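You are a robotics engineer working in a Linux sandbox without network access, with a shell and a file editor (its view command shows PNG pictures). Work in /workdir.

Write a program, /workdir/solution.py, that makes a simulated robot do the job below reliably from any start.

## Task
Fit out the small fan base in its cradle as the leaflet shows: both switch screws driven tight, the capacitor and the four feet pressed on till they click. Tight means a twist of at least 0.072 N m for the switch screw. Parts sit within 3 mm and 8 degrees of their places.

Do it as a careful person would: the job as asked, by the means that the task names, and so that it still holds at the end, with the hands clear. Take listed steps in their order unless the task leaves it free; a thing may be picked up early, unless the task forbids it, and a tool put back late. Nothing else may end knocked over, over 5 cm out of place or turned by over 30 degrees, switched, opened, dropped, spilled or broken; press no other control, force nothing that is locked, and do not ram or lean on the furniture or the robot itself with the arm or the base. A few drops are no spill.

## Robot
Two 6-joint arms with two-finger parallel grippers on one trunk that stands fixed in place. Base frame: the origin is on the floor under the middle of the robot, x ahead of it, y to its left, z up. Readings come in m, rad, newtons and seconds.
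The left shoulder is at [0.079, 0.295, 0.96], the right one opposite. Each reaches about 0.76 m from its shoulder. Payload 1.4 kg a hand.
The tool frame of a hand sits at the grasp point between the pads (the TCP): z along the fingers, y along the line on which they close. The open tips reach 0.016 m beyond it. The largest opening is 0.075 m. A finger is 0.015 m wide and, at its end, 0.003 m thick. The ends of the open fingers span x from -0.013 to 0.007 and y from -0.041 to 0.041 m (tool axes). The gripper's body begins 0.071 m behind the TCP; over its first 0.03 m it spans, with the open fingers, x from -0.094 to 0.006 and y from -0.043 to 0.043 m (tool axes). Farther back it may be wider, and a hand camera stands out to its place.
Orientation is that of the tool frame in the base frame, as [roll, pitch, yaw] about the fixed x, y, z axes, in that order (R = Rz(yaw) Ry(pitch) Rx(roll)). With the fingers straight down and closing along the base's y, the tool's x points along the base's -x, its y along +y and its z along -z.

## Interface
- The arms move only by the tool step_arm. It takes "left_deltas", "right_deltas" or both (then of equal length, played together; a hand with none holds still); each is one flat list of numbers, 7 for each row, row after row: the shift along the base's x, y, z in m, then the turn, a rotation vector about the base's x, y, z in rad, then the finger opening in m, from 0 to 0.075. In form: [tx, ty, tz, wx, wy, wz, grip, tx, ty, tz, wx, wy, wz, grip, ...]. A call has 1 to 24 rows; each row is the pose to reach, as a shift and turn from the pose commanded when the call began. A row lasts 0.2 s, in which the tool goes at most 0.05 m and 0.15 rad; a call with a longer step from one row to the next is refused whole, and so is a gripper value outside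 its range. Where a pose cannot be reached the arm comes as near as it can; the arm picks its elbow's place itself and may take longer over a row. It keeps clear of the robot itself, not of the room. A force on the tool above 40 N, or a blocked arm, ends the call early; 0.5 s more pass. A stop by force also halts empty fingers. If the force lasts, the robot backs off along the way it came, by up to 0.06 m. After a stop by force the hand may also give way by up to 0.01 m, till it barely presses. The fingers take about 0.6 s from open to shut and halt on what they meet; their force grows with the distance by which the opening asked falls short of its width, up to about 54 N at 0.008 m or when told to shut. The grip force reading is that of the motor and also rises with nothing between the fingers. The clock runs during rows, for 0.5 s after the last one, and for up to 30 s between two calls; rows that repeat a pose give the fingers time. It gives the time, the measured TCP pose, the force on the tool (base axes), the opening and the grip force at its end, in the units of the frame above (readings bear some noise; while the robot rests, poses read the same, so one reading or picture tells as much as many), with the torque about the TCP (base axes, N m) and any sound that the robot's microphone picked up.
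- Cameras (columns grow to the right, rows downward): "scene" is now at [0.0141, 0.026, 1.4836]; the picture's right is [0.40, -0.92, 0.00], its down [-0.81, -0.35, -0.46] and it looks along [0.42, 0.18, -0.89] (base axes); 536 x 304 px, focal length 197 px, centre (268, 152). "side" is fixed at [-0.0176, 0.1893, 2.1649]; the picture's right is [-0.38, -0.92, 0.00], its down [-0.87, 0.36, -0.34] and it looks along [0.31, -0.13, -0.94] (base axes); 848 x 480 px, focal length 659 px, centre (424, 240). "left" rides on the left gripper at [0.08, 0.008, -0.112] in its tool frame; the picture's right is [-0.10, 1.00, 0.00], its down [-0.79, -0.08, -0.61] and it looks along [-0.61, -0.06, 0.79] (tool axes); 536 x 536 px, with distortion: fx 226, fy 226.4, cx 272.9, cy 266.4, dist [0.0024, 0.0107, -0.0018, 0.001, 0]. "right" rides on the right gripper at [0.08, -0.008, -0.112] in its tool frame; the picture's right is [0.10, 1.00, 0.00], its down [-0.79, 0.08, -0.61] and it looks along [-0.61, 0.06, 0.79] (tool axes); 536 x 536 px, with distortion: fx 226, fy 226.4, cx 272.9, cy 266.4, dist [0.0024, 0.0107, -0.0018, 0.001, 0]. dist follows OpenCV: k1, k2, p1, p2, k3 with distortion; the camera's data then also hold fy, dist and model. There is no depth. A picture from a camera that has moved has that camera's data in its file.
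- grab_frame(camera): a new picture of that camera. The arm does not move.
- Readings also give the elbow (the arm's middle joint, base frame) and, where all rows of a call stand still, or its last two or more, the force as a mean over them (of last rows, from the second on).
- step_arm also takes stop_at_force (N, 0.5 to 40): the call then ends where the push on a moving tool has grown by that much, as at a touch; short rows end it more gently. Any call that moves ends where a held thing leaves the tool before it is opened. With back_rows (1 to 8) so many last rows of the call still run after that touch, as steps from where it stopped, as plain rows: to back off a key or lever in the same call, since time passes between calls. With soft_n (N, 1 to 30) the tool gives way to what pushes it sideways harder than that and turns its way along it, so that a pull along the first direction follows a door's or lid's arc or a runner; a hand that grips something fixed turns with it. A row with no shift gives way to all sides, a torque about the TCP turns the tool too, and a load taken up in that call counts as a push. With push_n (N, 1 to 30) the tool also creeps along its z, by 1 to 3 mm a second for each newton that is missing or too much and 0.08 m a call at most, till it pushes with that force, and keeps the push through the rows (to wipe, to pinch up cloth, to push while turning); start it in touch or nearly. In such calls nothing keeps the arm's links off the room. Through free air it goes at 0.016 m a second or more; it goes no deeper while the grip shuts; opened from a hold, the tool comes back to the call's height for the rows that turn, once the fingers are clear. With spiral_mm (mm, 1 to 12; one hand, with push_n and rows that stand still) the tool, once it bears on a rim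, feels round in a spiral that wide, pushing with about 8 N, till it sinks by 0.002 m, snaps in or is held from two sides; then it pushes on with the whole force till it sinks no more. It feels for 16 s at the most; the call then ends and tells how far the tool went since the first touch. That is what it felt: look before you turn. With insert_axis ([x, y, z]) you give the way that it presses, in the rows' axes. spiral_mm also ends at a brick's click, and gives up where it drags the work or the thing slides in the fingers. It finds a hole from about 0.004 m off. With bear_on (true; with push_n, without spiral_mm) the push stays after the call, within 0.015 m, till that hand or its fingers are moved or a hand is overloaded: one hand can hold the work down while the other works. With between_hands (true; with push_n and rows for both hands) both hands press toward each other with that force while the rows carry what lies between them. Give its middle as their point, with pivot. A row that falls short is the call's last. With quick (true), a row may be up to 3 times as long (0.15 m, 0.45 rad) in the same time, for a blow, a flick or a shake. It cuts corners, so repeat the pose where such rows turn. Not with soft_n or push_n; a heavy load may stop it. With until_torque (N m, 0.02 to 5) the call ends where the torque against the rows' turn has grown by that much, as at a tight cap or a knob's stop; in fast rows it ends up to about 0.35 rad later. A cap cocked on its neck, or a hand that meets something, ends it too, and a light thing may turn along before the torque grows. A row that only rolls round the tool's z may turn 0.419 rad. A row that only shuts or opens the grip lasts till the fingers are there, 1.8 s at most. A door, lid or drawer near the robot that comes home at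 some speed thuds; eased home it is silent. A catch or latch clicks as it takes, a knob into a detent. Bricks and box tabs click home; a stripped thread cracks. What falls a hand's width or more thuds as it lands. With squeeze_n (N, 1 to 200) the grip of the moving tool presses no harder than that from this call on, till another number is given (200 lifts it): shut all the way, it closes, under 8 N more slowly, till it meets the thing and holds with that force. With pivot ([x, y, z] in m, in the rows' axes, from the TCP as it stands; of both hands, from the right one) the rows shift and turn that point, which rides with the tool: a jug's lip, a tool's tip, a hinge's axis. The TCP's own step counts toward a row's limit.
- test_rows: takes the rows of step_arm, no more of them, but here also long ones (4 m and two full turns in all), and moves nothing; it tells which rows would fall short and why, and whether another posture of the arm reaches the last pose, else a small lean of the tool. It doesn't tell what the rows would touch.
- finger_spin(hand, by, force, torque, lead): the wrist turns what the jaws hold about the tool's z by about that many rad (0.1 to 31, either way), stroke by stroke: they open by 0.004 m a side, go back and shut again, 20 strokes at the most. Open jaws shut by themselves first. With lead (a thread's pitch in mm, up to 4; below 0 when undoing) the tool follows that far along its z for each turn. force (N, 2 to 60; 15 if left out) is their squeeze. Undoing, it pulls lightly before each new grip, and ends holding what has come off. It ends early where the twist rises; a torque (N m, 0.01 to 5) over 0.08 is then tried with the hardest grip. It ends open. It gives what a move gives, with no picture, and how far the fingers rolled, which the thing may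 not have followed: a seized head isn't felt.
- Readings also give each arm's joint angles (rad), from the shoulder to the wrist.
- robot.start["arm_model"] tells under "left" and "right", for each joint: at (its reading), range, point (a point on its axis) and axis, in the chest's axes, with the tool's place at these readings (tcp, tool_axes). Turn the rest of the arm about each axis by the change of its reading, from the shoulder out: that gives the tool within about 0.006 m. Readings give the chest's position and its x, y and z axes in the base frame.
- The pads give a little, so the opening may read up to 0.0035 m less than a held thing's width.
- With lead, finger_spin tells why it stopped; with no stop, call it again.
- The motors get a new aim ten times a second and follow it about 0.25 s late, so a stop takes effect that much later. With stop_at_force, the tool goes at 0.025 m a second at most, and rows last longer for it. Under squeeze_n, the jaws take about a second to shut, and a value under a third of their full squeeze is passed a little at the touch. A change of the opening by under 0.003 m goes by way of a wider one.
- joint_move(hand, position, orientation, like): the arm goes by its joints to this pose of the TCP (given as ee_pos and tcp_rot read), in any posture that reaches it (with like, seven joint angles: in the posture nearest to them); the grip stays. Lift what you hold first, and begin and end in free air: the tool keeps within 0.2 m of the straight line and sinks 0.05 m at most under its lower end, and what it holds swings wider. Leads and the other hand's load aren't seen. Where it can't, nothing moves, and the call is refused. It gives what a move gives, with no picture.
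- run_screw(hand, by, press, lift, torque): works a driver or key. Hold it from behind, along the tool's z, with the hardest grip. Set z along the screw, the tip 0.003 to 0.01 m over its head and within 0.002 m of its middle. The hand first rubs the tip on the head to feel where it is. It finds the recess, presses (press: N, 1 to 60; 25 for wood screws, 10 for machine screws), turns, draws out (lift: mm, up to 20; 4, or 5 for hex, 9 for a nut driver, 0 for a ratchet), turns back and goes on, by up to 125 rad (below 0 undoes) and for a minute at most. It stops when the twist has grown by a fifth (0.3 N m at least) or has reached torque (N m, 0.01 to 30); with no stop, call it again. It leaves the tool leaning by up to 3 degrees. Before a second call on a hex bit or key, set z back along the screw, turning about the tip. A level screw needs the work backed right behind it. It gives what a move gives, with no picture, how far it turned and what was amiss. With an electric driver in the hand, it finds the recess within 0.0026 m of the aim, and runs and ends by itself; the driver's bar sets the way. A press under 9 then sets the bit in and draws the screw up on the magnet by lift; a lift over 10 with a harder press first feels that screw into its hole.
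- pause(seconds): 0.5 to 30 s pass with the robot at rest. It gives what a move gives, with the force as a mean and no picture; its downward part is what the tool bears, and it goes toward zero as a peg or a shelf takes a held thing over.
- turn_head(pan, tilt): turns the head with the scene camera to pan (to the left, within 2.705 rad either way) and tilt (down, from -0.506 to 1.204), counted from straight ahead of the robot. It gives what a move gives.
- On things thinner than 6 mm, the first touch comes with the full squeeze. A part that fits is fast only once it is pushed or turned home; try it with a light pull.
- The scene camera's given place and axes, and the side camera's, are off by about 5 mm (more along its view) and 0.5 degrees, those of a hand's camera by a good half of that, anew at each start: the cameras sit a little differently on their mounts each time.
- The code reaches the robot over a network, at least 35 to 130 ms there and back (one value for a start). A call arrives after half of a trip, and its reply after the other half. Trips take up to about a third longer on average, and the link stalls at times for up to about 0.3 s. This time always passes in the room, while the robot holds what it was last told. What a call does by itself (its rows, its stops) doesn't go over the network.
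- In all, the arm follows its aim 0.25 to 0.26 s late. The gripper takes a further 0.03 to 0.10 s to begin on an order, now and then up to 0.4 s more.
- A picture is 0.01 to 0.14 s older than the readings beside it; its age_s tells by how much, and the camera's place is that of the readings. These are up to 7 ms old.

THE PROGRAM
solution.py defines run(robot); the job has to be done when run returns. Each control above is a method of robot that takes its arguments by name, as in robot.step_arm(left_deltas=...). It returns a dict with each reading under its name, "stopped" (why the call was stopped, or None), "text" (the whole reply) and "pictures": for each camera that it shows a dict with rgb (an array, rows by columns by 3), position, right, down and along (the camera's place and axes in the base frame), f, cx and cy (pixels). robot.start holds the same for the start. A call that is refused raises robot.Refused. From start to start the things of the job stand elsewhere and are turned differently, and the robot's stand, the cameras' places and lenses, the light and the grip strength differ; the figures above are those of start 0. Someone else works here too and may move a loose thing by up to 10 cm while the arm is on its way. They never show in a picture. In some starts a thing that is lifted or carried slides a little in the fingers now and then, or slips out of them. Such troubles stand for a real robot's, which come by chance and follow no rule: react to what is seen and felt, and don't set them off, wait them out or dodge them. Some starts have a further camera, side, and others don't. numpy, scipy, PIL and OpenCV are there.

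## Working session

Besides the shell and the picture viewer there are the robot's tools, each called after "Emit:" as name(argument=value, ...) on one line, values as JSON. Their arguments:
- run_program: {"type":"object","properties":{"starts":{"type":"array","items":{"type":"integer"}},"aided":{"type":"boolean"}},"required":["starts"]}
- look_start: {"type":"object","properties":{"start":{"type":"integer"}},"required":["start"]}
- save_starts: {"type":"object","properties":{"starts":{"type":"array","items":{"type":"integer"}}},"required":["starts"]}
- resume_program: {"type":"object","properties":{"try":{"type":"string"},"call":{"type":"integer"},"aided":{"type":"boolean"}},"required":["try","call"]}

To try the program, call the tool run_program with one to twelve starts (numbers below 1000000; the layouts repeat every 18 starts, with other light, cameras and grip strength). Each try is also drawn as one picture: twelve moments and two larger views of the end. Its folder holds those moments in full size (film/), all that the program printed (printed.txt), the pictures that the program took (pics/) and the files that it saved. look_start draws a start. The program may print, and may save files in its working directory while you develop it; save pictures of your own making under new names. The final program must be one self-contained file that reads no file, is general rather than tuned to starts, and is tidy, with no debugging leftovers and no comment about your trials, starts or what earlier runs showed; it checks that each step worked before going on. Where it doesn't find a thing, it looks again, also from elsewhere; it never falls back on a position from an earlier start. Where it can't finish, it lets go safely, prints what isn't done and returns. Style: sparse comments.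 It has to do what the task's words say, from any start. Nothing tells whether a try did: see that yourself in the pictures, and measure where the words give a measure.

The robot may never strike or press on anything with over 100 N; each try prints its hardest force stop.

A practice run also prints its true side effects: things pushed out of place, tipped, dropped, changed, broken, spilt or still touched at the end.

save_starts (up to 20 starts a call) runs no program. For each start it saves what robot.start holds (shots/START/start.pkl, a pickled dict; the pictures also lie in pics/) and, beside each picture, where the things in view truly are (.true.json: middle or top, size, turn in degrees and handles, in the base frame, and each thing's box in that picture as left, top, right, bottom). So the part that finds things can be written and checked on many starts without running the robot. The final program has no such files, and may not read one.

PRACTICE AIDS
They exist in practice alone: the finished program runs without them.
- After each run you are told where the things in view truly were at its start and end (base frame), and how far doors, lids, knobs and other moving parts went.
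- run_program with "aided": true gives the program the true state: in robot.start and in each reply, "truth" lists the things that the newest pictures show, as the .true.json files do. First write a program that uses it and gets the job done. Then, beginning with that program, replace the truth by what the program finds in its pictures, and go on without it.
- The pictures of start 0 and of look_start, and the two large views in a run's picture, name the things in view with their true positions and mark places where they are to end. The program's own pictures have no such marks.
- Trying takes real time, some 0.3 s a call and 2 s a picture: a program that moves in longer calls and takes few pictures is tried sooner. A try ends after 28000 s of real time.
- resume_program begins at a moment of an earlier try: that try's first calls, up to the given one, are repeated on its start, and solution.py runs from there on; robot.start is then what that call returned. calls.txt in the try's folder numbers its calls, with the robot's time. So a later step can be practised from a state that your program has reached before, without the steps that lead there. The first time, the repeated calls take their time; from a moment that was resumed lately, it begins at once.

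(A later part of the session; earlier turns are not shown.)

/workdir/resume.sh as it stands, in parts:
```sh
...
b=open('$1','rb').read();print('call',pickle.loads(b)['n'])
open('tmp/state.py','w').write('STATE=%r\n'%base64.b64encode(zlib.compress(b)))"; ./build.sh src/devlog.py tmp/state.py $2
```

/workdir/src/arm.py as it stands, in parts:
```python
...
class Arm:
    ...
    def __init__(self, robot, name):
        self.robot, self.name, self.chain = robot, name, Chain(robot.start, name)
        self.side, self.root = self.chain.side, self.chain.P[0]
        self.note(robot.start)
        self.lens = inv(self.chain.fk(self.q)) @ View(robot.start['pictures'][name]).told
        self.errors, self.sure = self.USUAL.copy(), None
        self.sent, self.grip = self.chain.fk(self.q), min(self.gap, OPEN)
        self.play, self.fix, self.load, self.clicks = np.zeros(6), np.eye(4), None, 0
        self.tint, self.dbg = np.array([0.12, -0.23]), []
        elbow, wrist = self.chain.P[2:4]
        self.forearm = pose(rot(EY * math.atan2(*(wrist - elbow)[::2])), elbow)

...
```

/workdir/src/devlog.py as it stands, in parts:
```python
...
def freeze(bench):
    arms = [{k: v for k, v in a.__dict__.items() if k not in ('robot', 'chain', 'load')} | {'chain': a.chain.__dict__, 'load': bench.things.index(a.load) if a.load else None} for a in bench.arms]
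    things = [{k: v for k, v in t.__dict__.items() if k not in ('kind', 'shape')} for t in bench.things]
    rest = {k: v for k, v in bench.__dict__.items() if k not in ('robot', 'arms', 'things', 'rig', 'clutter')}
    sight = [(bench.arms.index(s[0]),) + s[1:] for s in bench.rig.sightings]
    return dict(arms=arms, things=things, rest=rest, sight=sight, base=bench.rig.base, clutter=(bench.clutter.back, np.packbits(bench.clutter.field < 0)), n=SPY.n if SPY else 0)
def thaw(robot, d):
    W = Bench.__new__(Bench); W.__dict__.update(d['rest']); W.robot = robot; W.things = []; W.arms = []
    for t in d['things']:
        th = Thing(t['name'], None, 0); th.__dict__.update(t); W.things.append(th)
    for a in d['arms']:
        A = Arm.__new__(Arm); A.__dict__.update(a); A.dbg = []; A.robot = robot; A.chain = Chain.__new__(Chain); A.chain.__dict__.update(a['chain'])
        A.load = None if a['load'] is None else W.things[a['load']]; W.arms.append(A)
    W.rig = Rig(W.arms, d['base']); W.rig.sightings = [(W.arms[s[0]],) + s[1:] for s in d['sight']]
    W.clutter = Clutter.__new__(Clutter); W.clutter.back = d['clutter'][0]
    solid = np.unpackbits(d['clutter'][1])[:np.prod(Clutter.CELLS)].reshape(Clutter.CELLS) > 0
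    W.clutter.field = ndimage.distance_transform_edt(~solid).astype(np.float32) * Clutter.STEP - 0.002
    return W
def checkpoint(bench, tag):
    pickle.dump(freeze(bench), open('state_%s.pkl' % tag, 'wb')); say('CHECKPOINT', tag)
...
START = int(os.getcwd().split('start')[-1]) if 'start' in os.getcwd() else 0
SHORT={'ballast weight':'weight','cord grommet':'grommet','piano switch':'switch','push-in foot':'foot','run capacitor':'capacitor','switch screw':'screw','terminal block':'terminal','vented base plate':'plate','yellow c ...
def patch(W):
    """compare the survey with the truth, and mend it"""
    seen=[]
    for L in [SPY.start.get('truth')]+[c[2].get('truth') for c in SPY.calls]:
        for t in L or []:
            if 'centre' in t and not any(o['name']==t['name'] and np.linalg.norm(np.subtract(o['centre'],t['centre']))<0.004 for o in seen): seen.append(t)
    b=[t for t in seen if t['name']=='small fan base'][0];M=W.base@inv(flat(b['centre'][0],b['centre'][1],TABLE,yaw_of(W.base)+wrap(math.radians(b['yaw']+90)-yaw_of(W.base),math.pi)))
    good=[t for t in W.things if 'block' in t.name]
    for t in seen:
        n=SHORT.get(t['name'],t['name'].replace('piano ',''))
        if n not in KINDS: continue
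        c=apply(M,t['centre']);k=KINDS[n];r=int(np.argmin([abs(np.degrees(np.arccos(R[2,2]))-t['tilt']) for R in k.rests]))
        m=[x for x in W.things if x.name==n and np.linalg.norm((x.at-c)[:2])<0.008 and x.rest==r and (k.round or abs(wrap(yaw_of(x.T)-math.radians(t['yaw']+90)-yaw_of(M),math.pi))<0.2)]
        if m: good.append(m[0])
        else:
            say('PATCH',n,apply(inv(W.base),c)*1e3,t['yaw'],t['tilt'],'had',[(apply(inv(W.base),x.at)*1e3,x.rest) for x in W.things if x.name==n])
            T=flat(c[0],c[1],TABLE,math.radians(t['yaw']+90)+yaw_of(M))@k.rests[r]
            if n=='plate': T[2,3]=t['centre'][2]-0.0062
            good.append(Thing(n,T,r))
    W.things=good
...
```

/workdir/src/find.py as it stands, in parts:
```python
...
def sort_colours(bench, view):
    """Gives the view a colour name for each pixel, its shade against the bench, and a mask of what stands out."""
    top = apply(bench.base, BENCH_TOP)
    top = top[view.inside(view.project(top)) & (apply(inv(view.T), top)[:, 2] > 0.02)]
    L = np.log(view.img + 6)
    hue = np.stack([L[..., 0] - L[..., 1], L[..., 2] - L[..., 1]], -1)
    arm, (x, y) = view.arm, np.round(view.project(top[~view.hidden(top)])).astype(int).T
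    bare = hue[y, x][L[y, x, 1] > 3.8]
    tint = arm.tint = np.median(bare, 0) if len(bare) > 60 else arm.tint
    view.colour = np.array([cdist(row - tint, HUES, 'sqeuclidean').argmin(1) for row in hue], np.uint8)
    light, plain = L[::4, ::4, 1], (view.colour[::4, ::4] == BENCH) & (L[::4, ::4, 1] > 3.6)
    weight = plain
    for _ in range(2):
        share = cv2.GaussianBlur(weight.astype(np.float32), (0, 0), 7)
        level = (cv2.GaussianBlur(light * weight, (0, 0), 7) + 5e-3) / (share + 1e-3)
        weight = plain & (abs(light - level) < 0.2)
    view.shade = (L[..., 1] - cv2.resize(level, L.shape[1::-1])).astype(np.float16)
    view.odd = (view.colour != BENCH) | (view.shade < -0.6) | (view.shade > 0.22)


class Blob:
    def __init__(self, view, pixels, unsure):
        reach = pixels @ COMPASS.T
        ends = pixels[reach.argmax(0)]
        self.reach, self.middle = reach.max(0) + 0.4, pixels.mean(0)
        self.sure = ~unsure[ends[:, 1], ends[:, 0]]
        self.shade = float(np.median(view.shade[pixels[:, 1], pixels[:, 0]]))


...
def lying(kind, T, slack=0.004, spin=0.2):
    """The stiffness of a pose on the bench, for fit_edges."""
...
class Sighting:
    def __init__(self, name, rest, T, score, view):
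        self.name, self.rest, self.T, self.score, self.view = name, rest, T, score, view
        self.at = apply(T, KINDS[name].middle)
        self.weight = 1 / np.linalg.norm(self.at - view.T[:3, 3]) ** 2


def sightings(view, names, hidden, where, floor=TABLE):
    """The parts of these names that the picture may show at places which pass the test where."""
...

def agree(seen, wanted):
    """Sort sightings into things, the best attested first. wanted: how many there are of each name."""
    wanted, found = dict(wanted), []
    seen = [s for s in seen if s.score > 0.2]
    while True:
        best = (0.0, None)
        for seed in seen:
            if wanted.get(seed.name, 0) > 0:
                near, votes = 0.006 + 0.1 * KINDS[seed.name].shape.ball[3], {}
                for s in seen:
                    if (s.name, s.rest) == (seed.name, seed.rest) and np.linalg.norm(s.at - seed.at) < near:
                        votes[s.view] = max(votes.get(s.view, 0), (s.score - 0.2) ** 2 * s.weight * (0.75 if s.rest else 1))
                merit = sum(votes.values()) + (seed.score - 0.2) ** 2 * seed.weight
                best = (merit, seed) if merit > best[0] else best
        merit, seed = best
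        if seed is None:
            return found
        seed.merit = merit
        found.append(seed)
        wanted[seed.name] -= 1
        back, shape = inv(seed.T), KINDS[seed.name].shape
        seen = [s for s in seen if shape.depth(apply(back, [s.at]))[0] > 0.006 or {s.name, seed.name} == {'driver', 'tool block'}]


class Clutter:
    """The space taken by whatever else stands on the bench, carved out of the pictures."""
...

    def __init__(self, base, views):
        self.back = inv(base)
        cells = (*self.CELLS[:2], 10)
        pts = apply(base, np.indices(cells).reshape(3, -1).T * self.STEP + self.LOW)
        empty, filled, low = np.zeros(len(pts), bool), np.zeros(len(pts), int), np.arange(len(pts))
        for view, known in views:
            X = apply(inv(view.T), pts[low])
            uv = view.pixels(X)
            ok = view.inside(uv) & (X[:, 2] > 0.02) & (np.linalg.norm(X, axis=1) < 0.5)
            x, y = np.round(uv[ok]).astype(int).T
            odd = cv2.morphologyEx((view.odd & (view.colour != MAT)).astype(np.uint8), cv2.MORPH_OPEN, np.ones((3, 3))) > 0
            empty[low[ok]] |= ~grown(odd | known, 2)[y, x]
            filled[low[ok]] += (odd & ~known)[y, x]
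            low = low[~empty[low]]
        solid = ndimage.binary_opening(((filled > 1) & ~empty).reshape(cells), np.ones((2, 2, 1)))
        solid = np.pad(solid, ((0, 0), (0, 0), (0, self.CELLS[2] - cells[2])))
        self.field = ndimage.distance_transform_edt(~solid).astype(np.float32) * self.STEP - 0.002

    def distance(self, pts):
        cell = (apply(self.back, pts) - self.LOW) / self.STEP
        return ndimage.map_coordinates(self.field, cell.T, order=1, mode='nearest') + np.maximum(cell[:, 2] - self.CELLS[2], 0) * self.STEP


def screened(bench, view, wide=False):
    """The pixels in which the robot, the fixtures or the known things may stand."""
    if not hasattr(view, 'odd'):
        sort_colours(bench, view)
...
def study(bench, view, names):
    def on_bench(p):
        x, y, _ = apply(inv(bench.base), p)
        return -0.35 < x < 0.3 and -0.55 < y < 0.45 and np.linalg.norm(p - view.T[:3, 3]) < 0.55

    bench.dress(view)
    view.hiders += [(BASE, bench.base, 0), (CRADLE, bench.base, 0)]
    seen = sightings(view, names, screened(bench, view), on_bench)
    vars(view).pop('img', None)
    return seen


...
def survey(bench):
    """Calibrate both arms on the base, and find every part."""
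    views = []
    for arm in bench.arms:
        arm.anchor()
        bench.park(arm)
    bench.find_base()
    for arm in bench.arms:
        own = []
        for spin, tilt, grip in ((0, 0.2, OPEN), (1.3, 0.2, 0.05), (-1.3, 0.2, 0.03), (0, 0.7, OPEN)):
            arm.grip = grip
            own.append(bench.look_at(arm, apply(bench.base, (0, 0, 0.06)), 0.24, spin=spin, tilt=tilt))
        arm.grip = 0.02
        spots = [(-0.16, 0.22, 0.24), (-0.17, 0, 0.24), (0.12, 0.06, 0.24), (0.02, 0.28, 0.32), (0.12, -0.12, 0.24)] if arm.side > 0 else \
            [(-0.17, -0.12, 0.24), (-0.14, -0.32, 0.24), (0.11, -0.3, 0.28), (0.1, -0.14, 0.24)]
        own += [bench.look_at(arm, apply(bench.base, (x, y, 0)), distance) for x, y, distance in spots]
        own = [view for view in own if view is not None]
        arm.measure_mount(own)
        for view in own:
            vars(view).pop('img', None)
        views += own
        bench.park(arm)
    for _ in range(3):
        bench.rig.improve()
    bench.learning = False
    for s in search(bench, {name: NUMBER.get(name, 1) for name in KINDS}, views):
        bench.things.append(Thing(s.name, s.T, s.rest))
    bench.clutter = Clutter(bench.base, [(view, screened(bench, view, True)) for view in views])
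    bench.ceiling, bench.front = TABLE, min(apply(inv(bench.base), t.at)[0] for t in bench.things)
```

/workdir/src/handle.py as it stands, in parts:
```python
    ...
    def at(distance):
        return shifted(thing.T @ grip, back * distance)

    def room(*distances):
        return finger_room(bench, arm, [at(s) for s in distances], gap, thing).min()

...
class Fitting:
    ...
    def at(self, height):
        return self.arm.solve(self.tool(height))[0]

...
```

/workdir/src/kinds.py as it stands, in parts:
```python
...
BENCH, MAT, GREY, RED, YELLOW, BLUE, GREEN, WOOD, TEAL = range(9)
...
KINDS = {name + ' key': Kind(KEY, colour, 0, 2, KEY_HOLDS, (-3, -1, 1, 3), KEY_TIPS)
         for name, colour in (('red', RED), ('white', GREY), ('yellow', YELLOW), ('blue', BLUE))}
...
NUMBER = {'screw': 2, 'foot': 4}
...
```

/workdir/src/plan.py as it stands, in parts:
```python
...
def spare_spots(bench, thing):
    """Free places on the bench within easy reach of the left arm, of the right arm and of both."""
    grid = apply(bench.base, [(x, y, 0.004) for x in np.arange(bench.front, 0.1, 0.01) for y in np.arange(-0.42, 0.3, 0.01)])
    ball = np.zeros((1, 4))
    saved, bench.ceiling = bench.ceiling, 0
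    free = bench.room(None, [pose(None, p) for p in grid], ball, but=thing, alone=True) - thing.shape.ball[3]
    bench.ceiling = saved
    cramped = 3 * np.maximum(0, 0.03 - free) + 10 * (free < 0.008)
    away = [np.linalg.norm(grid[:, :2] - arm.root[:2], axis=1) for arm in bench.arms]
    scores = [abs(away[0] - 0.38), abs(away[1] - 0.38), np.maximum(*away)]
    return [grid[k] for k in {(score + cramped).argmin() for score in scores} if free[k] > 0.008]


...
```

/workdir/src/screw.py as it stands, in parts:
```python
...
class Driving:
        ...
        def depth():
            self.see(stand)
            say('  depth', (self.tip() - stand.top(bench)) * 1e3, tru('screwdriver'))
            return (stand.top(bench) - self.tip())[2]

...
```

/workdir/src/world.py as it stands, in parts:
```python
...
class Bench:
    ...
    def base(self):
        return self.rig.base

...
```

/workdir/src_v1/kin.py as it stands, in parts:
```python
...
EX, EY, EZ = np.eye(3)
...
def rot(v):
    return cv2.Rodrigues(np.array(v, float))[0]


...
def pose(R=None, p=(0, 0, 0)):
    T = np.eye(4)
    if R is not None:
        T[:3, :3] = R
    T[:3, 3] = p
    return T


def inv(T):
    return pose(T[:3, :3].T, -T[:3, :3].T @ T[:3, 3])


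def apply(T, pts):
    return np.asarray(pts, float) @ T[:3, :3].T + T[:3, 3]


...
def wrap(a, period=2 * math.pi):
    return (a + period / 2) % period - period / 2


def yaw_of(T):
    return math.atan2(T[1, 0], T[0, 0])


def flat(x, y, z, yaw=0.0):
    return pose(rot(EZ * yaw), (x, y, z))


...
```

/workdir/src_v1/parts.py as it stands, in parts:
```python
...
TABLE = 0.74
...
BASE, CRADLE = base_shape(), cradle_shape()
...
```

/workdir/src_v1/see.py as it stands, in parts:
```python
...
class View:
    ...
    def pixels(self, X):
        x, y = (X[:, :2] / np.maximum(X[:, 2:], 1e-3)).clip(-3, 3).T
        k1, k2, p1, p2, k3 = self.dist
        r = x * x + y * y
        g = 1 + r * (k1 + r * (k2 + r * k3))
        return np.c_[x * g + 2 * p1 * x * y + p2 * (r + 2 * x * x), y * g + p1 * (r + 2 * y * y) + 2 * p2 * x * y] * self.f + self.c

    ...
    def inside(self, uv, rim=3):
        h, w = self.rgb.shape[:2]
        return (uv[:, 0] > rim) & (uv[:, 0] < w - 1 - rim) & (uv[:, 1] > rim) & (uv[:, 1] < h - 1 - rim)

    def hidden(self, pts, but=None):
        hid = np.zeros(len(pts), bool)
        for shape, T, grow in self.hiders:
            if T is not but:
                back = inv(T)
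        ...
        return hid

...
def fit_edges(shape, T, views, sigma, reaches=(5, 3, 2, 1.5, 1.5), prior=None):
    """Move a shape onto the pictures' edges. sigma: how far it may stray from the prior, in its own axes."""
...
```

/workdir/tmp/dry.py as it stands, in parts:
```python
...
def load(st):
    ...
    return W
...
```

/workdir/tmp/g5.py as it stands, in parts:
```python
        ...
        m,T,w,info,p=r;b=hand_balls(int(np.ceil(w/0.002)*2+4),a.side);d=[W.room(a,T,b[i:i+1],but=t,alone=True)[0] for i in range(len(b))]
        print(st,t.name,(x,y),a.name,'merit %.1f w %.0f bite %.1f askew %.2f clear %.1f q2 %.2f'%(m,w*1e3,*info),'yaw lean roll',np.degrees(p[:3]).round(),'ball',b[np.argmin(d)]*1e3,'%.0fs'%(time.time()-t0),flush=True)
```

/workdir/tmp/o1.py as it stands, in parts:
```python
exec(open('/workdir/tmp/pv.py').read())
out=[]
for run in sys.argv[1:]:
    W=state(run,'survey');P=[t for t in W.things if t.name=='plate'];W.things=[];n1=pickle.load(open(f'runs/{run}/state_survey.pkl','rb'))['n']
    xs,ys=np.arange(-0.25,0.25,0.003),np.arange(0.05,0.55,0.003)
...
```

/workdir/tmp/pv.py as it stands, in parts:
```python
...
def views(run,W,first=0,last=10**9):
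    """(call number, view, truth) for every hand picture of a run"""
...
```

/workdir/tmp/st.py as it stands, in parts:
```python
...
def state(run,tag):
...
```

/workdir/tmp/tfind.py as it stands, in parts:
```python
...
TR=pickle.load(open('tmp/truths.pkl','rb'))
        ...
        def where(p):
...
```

View /workdir/tmp/o.png

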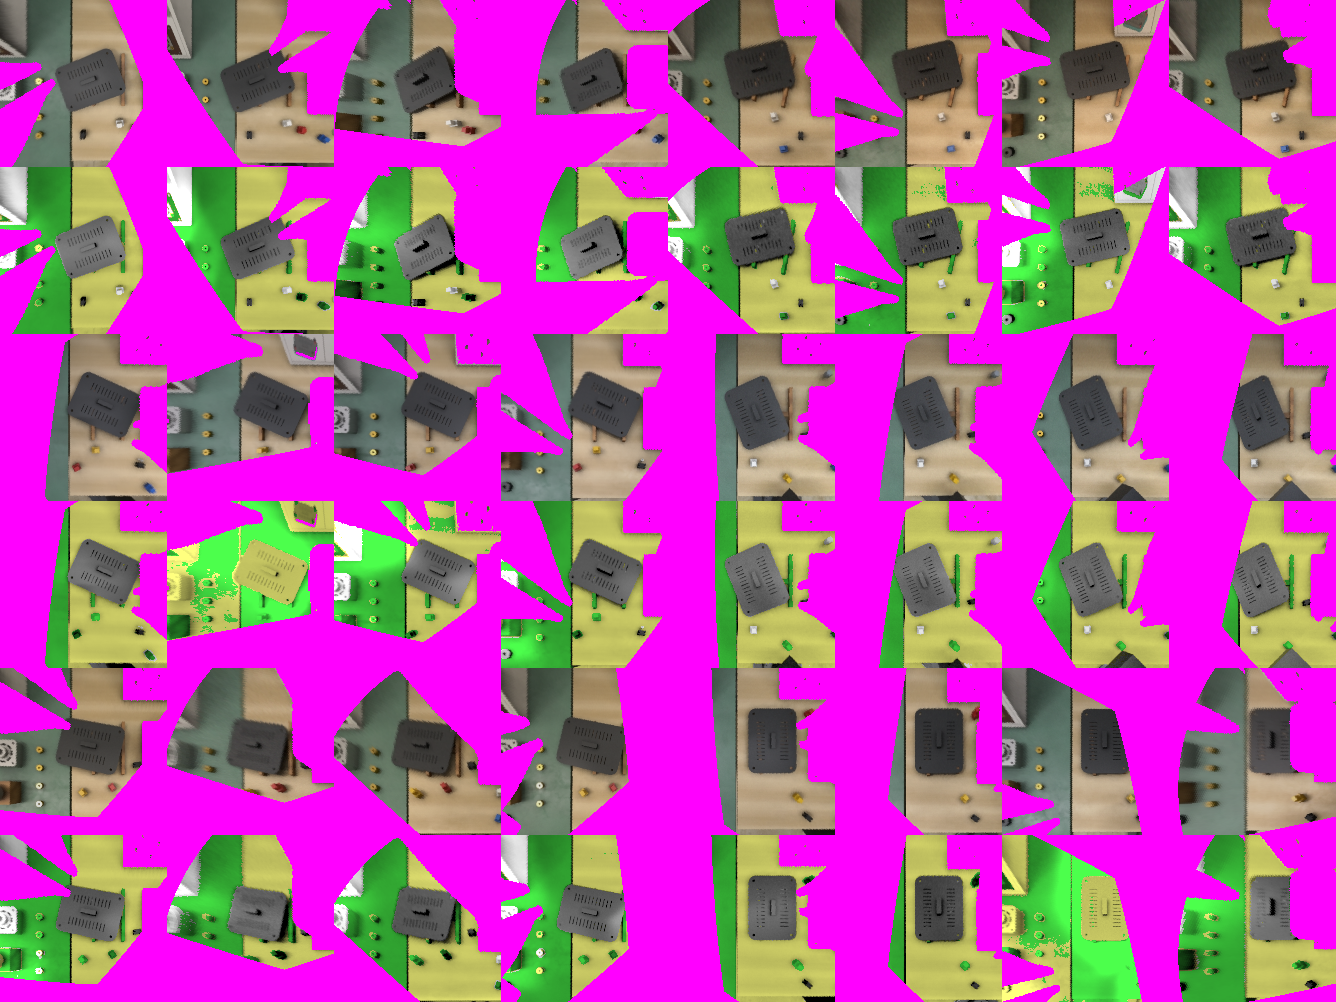

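```bash
cd /workdir && python - <<'EOF'
import re
def sub(f,a,b,n=1):
    s=open(f).read();assert s.count(a)>=1,(f,a);open(f,'w').write(s.replace(a,b) if n==0 else s.replace(a,b,n))
F='src/find.py'
sub(F,'''    bare = hue[y, x][L[y, x, 1] > 3.8]
    tint = arm.tint = np.median(bare, 0) if len(bare) > 60 else arm.tint
''','''    bare = hue[y, x][(L[y, x, 1] > 3.8) & (np.linalg.norm(hue[y, x] - arm.tint, axis=1) < arm.tint_doubt)]
    if len(bare) > 60:
        arm.tint, arm.tint_doubt = np.median(bare, 0), 0.1
    tint = arm.tint
''')
sub('src/arm.py',"self.tint, self.dbg = np.array([0.12, -0.23]), []","self.tint, self.tint_doubt, self.dbg = np.array([0.12, -0.23]), 0.4, []")
sub(F,'''def agree(seen, wanted):''','''def plate_sightings(view, base, hidden):
    """The plate is too large to show as a whole blob: its outline is slid over the picture as seen from above."""
    kind, step, size = KINDS['plate'], 0.004, (140, 270)
    pts = apply(base, np.indices((*size, 1)).reshape(3, -1).T * step + (-0.3, -0.54, 0.013))
    X = apply(inv(view.T), pts)
    uv = view.pixels(X)
    ok = view.inside(uv) & (X[:, 2] > 0.02) & (np.linalg.norm(X, axis=1) < 0.6)
    x, y = np.round(uv[ok]).astype(int).T
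    field = np.zeros(len(pts), np.float32)
    field[ok] = np.where((view.colour[y, x] == GREY) & (view.shade[y, x] < -0.1), 1, -1) * ~hidden[y, x]
    if (field > 0).sum() < 800:
        return []
    cells, best = (np.indices((69, 69, 1)).reshape(3, -1).T - (34, 34, 0)) * step, (1.15, None)
    for yaw in np.radians(np.arange(0, 180, 6)):
        d = kind.shape.depth(cells @ rot(EZ * yaw) + EZ * 0.001)
        inner, ring = d < 0, (d > 0.002) & (d < 0.014)
        match = cv2.filter2D(field.reshape(size), -1, (inner / inner.sum() - ring / ring.sum()).reshape(69, 69), borderType=cv2.BORDER_CONSTANT)
        if match.max() > best[0]:
            best = match.max(), flat(*(pts[match.argmax()] - EZ * 0.003), yaw_of(base) + yaw)
    if best[1] is None:
        return []
    fit = fit_edges(kind.shape, best[1], [view], lying(kind, best[1]), (8, 6, 5, 4, 3, 2, 1.5, 1.5))
    return [Sighting('plate', 0, fit.T, fit.share * best[0] / 1.7, view)]


def agree(seen, wanted):''')
sub(F,'''    seen = sightings(view, names, screened(bench, view), on_bench)
''','''    hidden = screened(bench, view)
    seen = sightings(view, [name for name in names if name != 'plate'], hidden, on_bench)
    seen += plate_sightings(view, bench.base, hidden) if 'plate' in names else []
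''')
sub(F,'''    def __init__(self, base, views):
        self.back = inv(base)''','''    def __init__(self, base, views, things):
        self.back = inv(base)''')
sub(F,'''        solid = np.pad(solid, ((0, 0), (0, 0), (0, self.CELLS[2] - cells[2])))
''','''        floor = pts[::cells[2]]
        taken = solid.any(2)
        for plate in (t for t in things if t.name == 'plate'):
            taken |= (plate.shape.depth(apply(inv(plate.T), floor) * (1, 1, 0)) < 0.01).reshape(taken.shape)
        self.floor = ndimage.distance_transform_edt(~taken).astype(np.float32) * self.STEP
        # among the parts of the job, what is left over is shadow or lies flat
        own = ConvexHull(np.vstack([apply(base, CRADLE.hull)] + [apply(t.T, t.shape.hull) for t in things])[:, :2]).equations
        solid[((floor[:, :2] @ own[:, :2].T + own[:, 2]).max(1) < 0.02).reshape(taken.shape)] = False
        solid = np.pad(solid, ((0, 0), (0, 0), (0, self.CELLS[2] - cells[2])))
        solid[0, 0, 0] = True
''')
sub(F,'''        return ndimage.map_coordinates(self.field, cell.T, order=1, mode='nearest') + np.maximum(cell[:, 2] - self.CELLS[2], 0) * self.STEP
''','''        return ndimage.map_coordinates(self.field, cell.T, order=1, mode='nearest') + np.maximum(cell[:, 2] - self.CELLS[2], 0) * self.STEP

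    def bare(self, pts):
        """How far round the points the bench top is bare."""
        return ndimage.map_coordinates(self.floor, ((apply(self.back, pts) - self.LOW) / self.STEP).T[:2], order=1, mode='nearest')
''')
sub(F,"for view in views])\n    bench.ceiling","for view in views], bench.things)\n    bench.ceiling")
sub('src/plan.py','''    free = bench.room(None, [pose(None, p) for p in grid], ball, but=thing, alone=True) - thing.shape.ball[3]
''','''    free = np.minimum(bench.room(None, [pose(None, p) for p in grid], ball, but=thing, alone=True), bench.clutter.bare(grid) + 0.005) - thing.shape.ball[3]
''')
D='src/devlog.py'
sub(D,"np.packbits(bench.clutter.field < 0)), n=","np.packbits(bench.clutter.field < 0)), floor=np.packbits(bench.clutter.floor == 0), n=")
sub(D,"    return W\ndef checkpoint","""    fl = np.unpackbits(d['floor'])[:104 * 200].reshape(104, 200) > 0 if 'floor' in d else solid.any(2)
    W.clutter.floor = ndimage.distance_transform_edt(~fl).astype(np.float32) * Clutter.STEP
    for a in W.arms: a.__dict__.setdefault('tint_doubt', 0.4)
    return W
def checkpoint""")
EOF
cat > tmp/o2.py <<'EOF'
exec(open('/workdir/tmp/pv.py').read())
SHORT={'ballast weight':'weight','cord grommet':'grommet','piano switch':'switch','push-in foot':'foot','run capacitor':'capacitor','switch screw':'screw','terminal block':'terminal','vented base plate':'plate','yellow cross screwdriver':'driver'}
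for run in sys.argv[1:]:
    t0=time.time()
    W=state(run,'survey');W.things=[];n1=pickle.load(open(f'runs/{run}/state_survey.pkl','rb'))['n'];W.clutter=None
    for a in W.arms: a.tint,a.tint_doubt=np.array([0.12,-0.23]),0.4
    V=[];TR=[]
    for n,v,tr in views(run,W,0,n1):
        V.append(v)
        for t in tr or []:
            if 'centre' in t and not any(o['name']==t['name'] and np.linalg.norm(np.subtract(o['centre'],t['centre']))<0.004 for o in TR): TR.append(t)
    want={name:NUMBER.get(name,1) for name in KINDS}
    seen=[s for v in V for s in study(W,v,list(want))]
    F=agree(seen,want)
    print(run,len(V),'views %.0f s'%(time.time()-t0),'missing',[n for n in want if sum(s.name==n for s in F)<want[n]])
    b=[t for t in TR if t['name']=='small fan base'];M=W.base@inv(flat(b[0]['centre'][0],b[0]['centre'][1],TABLE,yaw_of(W.base)+wrap(math.radians(b[0]['yaw']+90)-yaw_of(W.base),math.pi))) if b else np.eye(4)
    for s in F:
        c=[(np.linalg.norm((apply(M,t['centre'])-s.at)[:2]),t) for t in TR if SHORT.get(t['name'],t['name'].replace('piano ',''))==s.name]
        d,t=min(c,key=lambda x:x[0]) if c else (9,None)
        if t is not None and (d>0.006 or s.name=='plate' or s.merit<5): print('   ',s.name,s.rest,'merit %.1f'%s.merit,'d %.1f'%(d*1e3),'dz %.1f'%((s.at[2]-t['centre'][2])*1e3),'tilt %.1f/%s'%(np.degrees(np.arccos(s.T[2,2])),t['tilt']),'yaw %.1f'%np.degrees(wrap(yaw_of(s.T)-math.radians(t['yaw']+90)-yaw_of(M),math.pi)))
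    print('    plates',[(round(float(s.score),2),np.round(s.at*1e3).astype(int).tolist()) for s in seen if s.name=='plate'])
EOF
(python tmp/o2.py 027_start0 027_start10 027_start17 027_start2 027_start5 > tmp/a.txt 2>&1 &  python tmp/o2.py 027_start32 027_start20 027_start24 027_start27 027_start6 > tmp/b.txt 2>&1; wait); cat tmp/a.txt tmp/b.txt | cut -c1-250
```

```text
027_start0 24 views 11 s missing []
    plate 0 merit 17.8 d 0.7 dz -1.5 tilt 5.8/6 yaw -0.1
    screw 0 merit 3.9 d 0.5 dz -0.1 tilt 0.0/0 yaw -71.2
    plates [(0.5, [572, 423, 755]), (0.35, [567, 424, 756]), (0.98, [571, 425, 757]), (0.51, [571, 432, 752]), (0.68, [573, 425, 756]), (0.84, [571, 425, 757]), (0.54, [570, 425, 757])]
027_start10 28 views 13 s missing []
    plate 0 merit 17.0 d 2.5 dz -2.3 tilt 0.1/0 yaw -0.8
    foot 0 merit 4.1 d 4.5 dz -0.1 tilt 0.1/180 yaw -46.1
    red key 0 merit 1.7 d 1.4 dz -0.8 tilt 0.3/0 yaw -1.0
    plates [(0.48, [666, 351, 758]), (0.34, [664, 350, 759]), (0.53, [674, 351, 758]), (0.82, [670, 351, 756]), (0.45, [672, 354, 756]), (0.7, [675, 353, 756]), (0.61, [666, 352, 759]), (0.7, [672, 353, 757]), (0.77, [670, 353, 756]), (0.77, [672, 35
027_start17 28 views 11 s missing []
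    plate 0 merit 24.4 d 0.6 dz -1.0 tilt 0.2/0 yaw -0.4
    screw 1 merit 3.1 d 0.4 dz 1.0 tilt 79.8/78 yaw -10.3
    plates [(0.62, [600, 278, 754]), (0.89, [598, 279, 757]), (0.67, [598, 280, 757]), (0.73, [597, 278, 758]), (0.6, [597, 277, 757]), (0.86, [597, 279, 757]), (0.61, [598, 283, 758]), (0.72, [598, 280, 757]), (0.87, [598, 281, 758])]
027_start2 24 views 10 s missing []
    plate 0 merit 29.6 d 0.3 dz 0.8 tilt 6.1/6 yaw -0.0
    grommet 0 merit 2.0 d 0.7 dz -0.9 tilt 0.3/0 yaw 0.8
    plates [(0.7, [249, 634, 759]), (0.48, [253, 633, 759]), (0.9, [253, 639, 758]), (0.57, [251, 644, 754]), (0.96, [252, 637, 758]), (1.06, [252, 637, 758]), (0.85, [251, 635, 759])]
027_start5 26 views 10 s missing []
    plate 0 merit 24.2 d 1.7 dz 1.1 tilt 5.8/6 yaw 0.2
    driver 0 merit 4.0 d 2.1 dz 0.4 tilt 1.9/1 yaw 25.8
    plates [(0.46, [622, 318, 764]), (0.51, [622, 311, 761]), (0.36, [626, 313, 760]), (0.95, [629, 326, 758]), (0.63, [630, 331, 756]), (0.9, [629, 326, 755]), (0.9, [628, 326, 757]), (0.5, [627, 325, 758]), (0.52, [626, 317, 760]), (0.49, [630, 325
027_start32 24 views 11 s missing ['foot']
    plate 0 merit 22.7 d 0.8 dz -0.0 tilt 0.2/0 yaw 0.0
    screw 0 merit 3.3 d 0.4 dz -0.1 tilt 0.1/0 yaw 46.4
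    plates [(0.63, [480, 380, 758]), (0.86, [476, 381, 759]), (0.97, [480, 380, 758]), (0.66, [480, 380, 756]), (0.51, [477, 380, 757]), (0.66, [480, 380, 756]), (0.56, [478, 385, 755]), (0.74, [484, 382, 759]), (0.73, [480, 381, 758])]
027_start20 25 views 10 s missing []
    plate 0 merit 13.6 d 1.5 dz 0.9 tilt 5.8/6 yaw 0.1
    white key 0 merit 3.5 d 1.9 dz -0.3 tilt 0.6/0 yaw 0.2
    driver 0 merit 3.1 d 2.3 dz 0.6 tilt 2.8/1 yaw -43.2
    yellow key 0 merit 2.9 d 2.6 dz -0.8 tilt 0.2/0 yaw 0.1
    grommet 0 merit 1.8 d 1.2 dz -0.9 tilt 0.1/0 yaw 0.4
    plates [(0.52, [248, 633, 760]), (0.65, [253, 639, 758]), (0.47, [245, 629, 756]), (0.76, [251, 638, 758]), (0.51, [252, 631, 759]), (0.75, [252, 637, 757])]
027_start24 27 views 11 s missing []
    plate 0 merit 22.4 d 1.2 dz 0.6 tilt 5.0/5 yaw -0.1
    plates [(0.54, [548, 507, 752]), (0.82, [547, 508, 756]), (0.52, [546, 511, 753]), (0.56, [548, 515, 752]), (0.81, [546, 507, 754]), (0.94, [545, 508, 756]), (0.85, [545, 508, 756])]
027_start27 25 views 12 s missing []
    plate 0 merit 26.6 d 2.0 dz 0.3 tilt 4.7/5 yaw -0.5
    plates [(0.81, [163, 728, 756]), (0.95, [164, 729, 757]), (1.01, [164, 730, 756]), (0.91, [160, 733, 758]), (0.54, [161, 729, 752])]
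027_start6 26 views 11 s missing []
    plate 0 merit 28.5 d 1.5 dz -0.4 tilt 4.6/5 yaw -0.3
    plates [(0.76, [544, 509, 756]), (0.89, [547, 509, 757]), (0.52, [545, 511, 754]), (0.99, [546, 509, 755]), (1.02, [546, 509, 755]), (0.85, [544, 511, 755])]
```

```bash
cd /workdir && for r in 6 27 32; do echo == $r; grep -E " (dip [0-9]|end|point|take driver|in hand|slide|relay|direct|first)" runs/027_start$r/log.txt | cut -c1-170 | head -24; done
```

```text
== 6
774 806s first right 48.0 0.1 [ 58.3 -21.7]
792 836s take driver right off 0.4 gap 22.2 [([0.637, -0.121, 0.811], -72.0, 0)]
795 838s   in hand share 0.82 [-0.1  0.3 -0.1  1.8 -0.   0. ] grip [-0.6  0.  -0.6 -0.   5.9  0. ] [([0.636, -0.121, 0.862], -72.0, 0)]
795 838s relay [-56.  -81.   76.8] left 48.0 0.1
803 846s  point 0.5 n 2 q2 1.34 [1.4 0.9 5.4]
823 881s take driver left off 0.7 gap 20.7 [([0.454, 0.113, 0.868], -45.0, 6)]
826 883s   slide -0.00175
826 883s   in hand share 0.79 [-0.  -0.1 -0.   2.8 -0.2 -0. ] grip [-0.9  0.  -3.1 -0.   7.6  0. ] [([0.448, 0.115, 0.893], -45.0, 5)]
839 896s  point 0.7 n 4 q2 1.83 [ 1.8 -1.2  5.3]
841 898s  dip 0 [-0.2 -0.3 -5. ] aside [0. 0.]
845 904s  end 0 [ 0.6  0.1 -5.3] deep 2.8 felt [0.1, 0.11, 0.1] lean 48 [(0.797, -168.0)]
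856 916s  point 0.9 n 4 q2 1.83 [ 1.6 -1.   4.8]
858 918s  dip 1 [-0.4 -0.  -3.5] aside [0. 0.]
862 924s  end 1 [ 1.   0.1 -5.6] deep 2.8 felt [0.11, 0.09, 0.08] lean 48 [(0.797, 101.0)]
873 936s  point 1.0 n 4 q2 1.83 [ 1.5 -1.3  4.3]
875 938s  dip 2 [ 0.6  1.3 -4. ] aside [2.5 0. ]
879 944s  end 2 [ 2.3  0.2 -6. ] deep 2.8 felt [0.11, 0.08, 0.09] lean 48 [(0.797, 12.0)]
894 959s  point 0.6 n 6 q2 1.83 [ 1.9 -0.9  5.5]
896 960s  dip 3 [-2.6 -1.4 -3. ] aside [-2.5  0. ]
900 967s  end 3 [-1.7  1.3 -3.2] deep 2.8 felt [0.06, 0.1, 0.07] lean 48 [(0.796, -96.0)]
910 979s  point 0.9 n 2 q2 1.66 [ 0.8 -1.2  4.1]
912 981s  dip 0 [-3.1  1.2 -8.4] aside [0. 0.]
913 981s  end 0 [-1.7  2.6 -8.5] deep 2.8 felt [] lean 48 [(0.796, -96.0)]
926 992s  point 0.6 n 5 q2 1.65 [ 1.3 -0.9  4.7]
== 27
== 32
409 484s direct right 70.0 0.1 [ 20.2 -54.8]
425 512s take driver right off 0.5 gap 22.0 []
428 514s   in hand share 0.74 [-0.  -0.   0.   1.2 -0.1  0. ] grip [ 0.2  0.   0.2  0.  -7.8  0. ] []
446 534s  point 1.0 n 6 q2 0.87 [0.2 0.1 4.7]
448 535s  dip 0 [-2.7 -1.7 -8.5] aside [0. 0.]
449 535s  end 0 [-0.7  3.  -8.6] deep 2.8 felt [] lean 70 [(0.8, -17.0)]
464 548s  point 1.6 n 6 q2 0.85 [-0.4 -0.1  3.9]
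466 549s  dip 1 [-3.2 -1.7 -8.6] aside [0. 0.]
467 549s  end 1 [-0.5  3.4 -8.7] deep 2.8 felt [] lean 70 [(0.799, -17.0)]
482 562s  point 0.9 n 6 q2 0.86 [0.3 0.5 4.3]
484 564s  dip 2 [-3.2  1.1 -8.6] aside [2.5 0. ]
485 564s  end 2 [ 2.4  2.5 -8.6] deep 2.8 felt [] lean 70 [(0.799, -17.0)]
500 576s  point 2.1 n 6 q2 0.88 [ 0.2 -0.9  2.1]
502 578s  dip 3 [-1.2 -4.1 -8.5] aside [-2.5  0. ]
503 578s  end 3 [-3.5  2.4 -8.5] deep 2.8 felt [] lean 70 [(0.797, -10.0)]
517 591s  point 1.0 n 4 q2 1.57 [1.8 0.2 4.5]
519 593s  dip 0 [-2.  -1.6 -8.6] aside [0. 0.]
520 593s  end 0 [-1.   2.2 -8.4] deep 2.8 felt [] lean 70 [(0.782, 68.0)]
535 605s  point 1.5 n 6 q2 1.56 [2.3 0.4 4.5]
537 607s  dip 1 [-1.4 -1.4 -8.6] aside [0. 0.]
538 607s  end 1 [-1.   1.6 -8.7] deep 2.8 felt [] lean 70 [(0.782, 68.0)]
547 615s  point 0.5 n 3 q2 1.56 [1.5 0.5 4.9]
549 616s  dip 2 [-2.9  1.2 -8.3] aside [2.5 0. ]
550 616s  end 2 [ 1.8  2.3 -8.4] deep 2.8 felt [] lean 70 [(0.782, 68.0)]
```

```bash
cd /workdir && cat tmp/sheet.py; python tmp/sheet.py 027_start6 810 915 4; grep -E "^8[0-4][0-9] " runs/027_start6/log.txt | cut -c1-200
```

```text
import sys,glob,cv2,numpy as np
def sheet(files,out,cols=6,size=None):
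    ims=[cv2.imread(f) for f in files]
    if size: ims=[cv2.resize(i,(size,size*i.shape[0]//i.shape[1]),interpolation=cv2.INTER_AREA) for i in ims]
    while len(ims)%cols: ims.append(ims[0]*0)
    cv2.imwrite(out,np.vstack([np.hstack(ims[i:i+cols]) for i in range(0,len(ims),cols)]))
if __name__=='__main__':
    run,a,b=sys.argv[1],int(sys.argv[2]),int(sys.argv[3])
    F=[f for f in sorted(glob.glob('runs/%s/dbg_*.jpg'%run)) if a<=int(f.split('dbg_')[1][:4])<=b]
    sheet(F,'tmp/sheet.png',int(sys.argv[4]) if len(sys.argv)>4 else 4)
803 846s  point 0.5 n 2 q2 1.34 [1.4 0.9 5.4]
806 850s   depth [ -0.7  -0.2 -13.1] []
808 852s   depth [  1.6   1.4 -13.8] []
811 858s stood deep 13.8 yaw off home 28 []
816 871s   sight share 0.78 n 89 lean [-105.7 -122.7] tip z 802.3 []
818 875s   sight share 0.92 n 122 lean [-103.3 -121.5] tip z 803.0 [([0.453, 0.103, 0.868], -43.0, 9)]
820 877s   sight share 0.95 n 123 lean [-102.7 -122.2] tip z 803.0 [([0.453, 0.103, 0.868], -43.0, 9)]
822 879s   sight share 0.93 n 123 lean [-104.5 -121.2] tip z 803.1 [([0.453, 0.103, 0.868], -43.0, 9)]
823 881s take driver left off 0.7 gap 20.7 [([0.454, 0.113, 0.868], -45.0, 6)]
826 883s   slide -0.00175
826 883s   in hand share 0.79 [-0.  -0.1 -0.   2.8 -0.2 -0. ] grip [-0.9  0.  -3.1 -0.   7.6  0. ] [([0.448, 0.115, 0.893], -45.0, 5)]
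839 896s  point 0.7 n 4 q2 1.83 [ 1.8 -1.2  5.3]
841 898s  dip 0 [-0.2 -0.3 -5. ] aside [0. 0.]
845 904s  end 0 [ 0.6  0.1 -5.3] deep 2.8 felt [0.1, 0.11, 0.1] lean 48 [(0.797, -168.0)]
```

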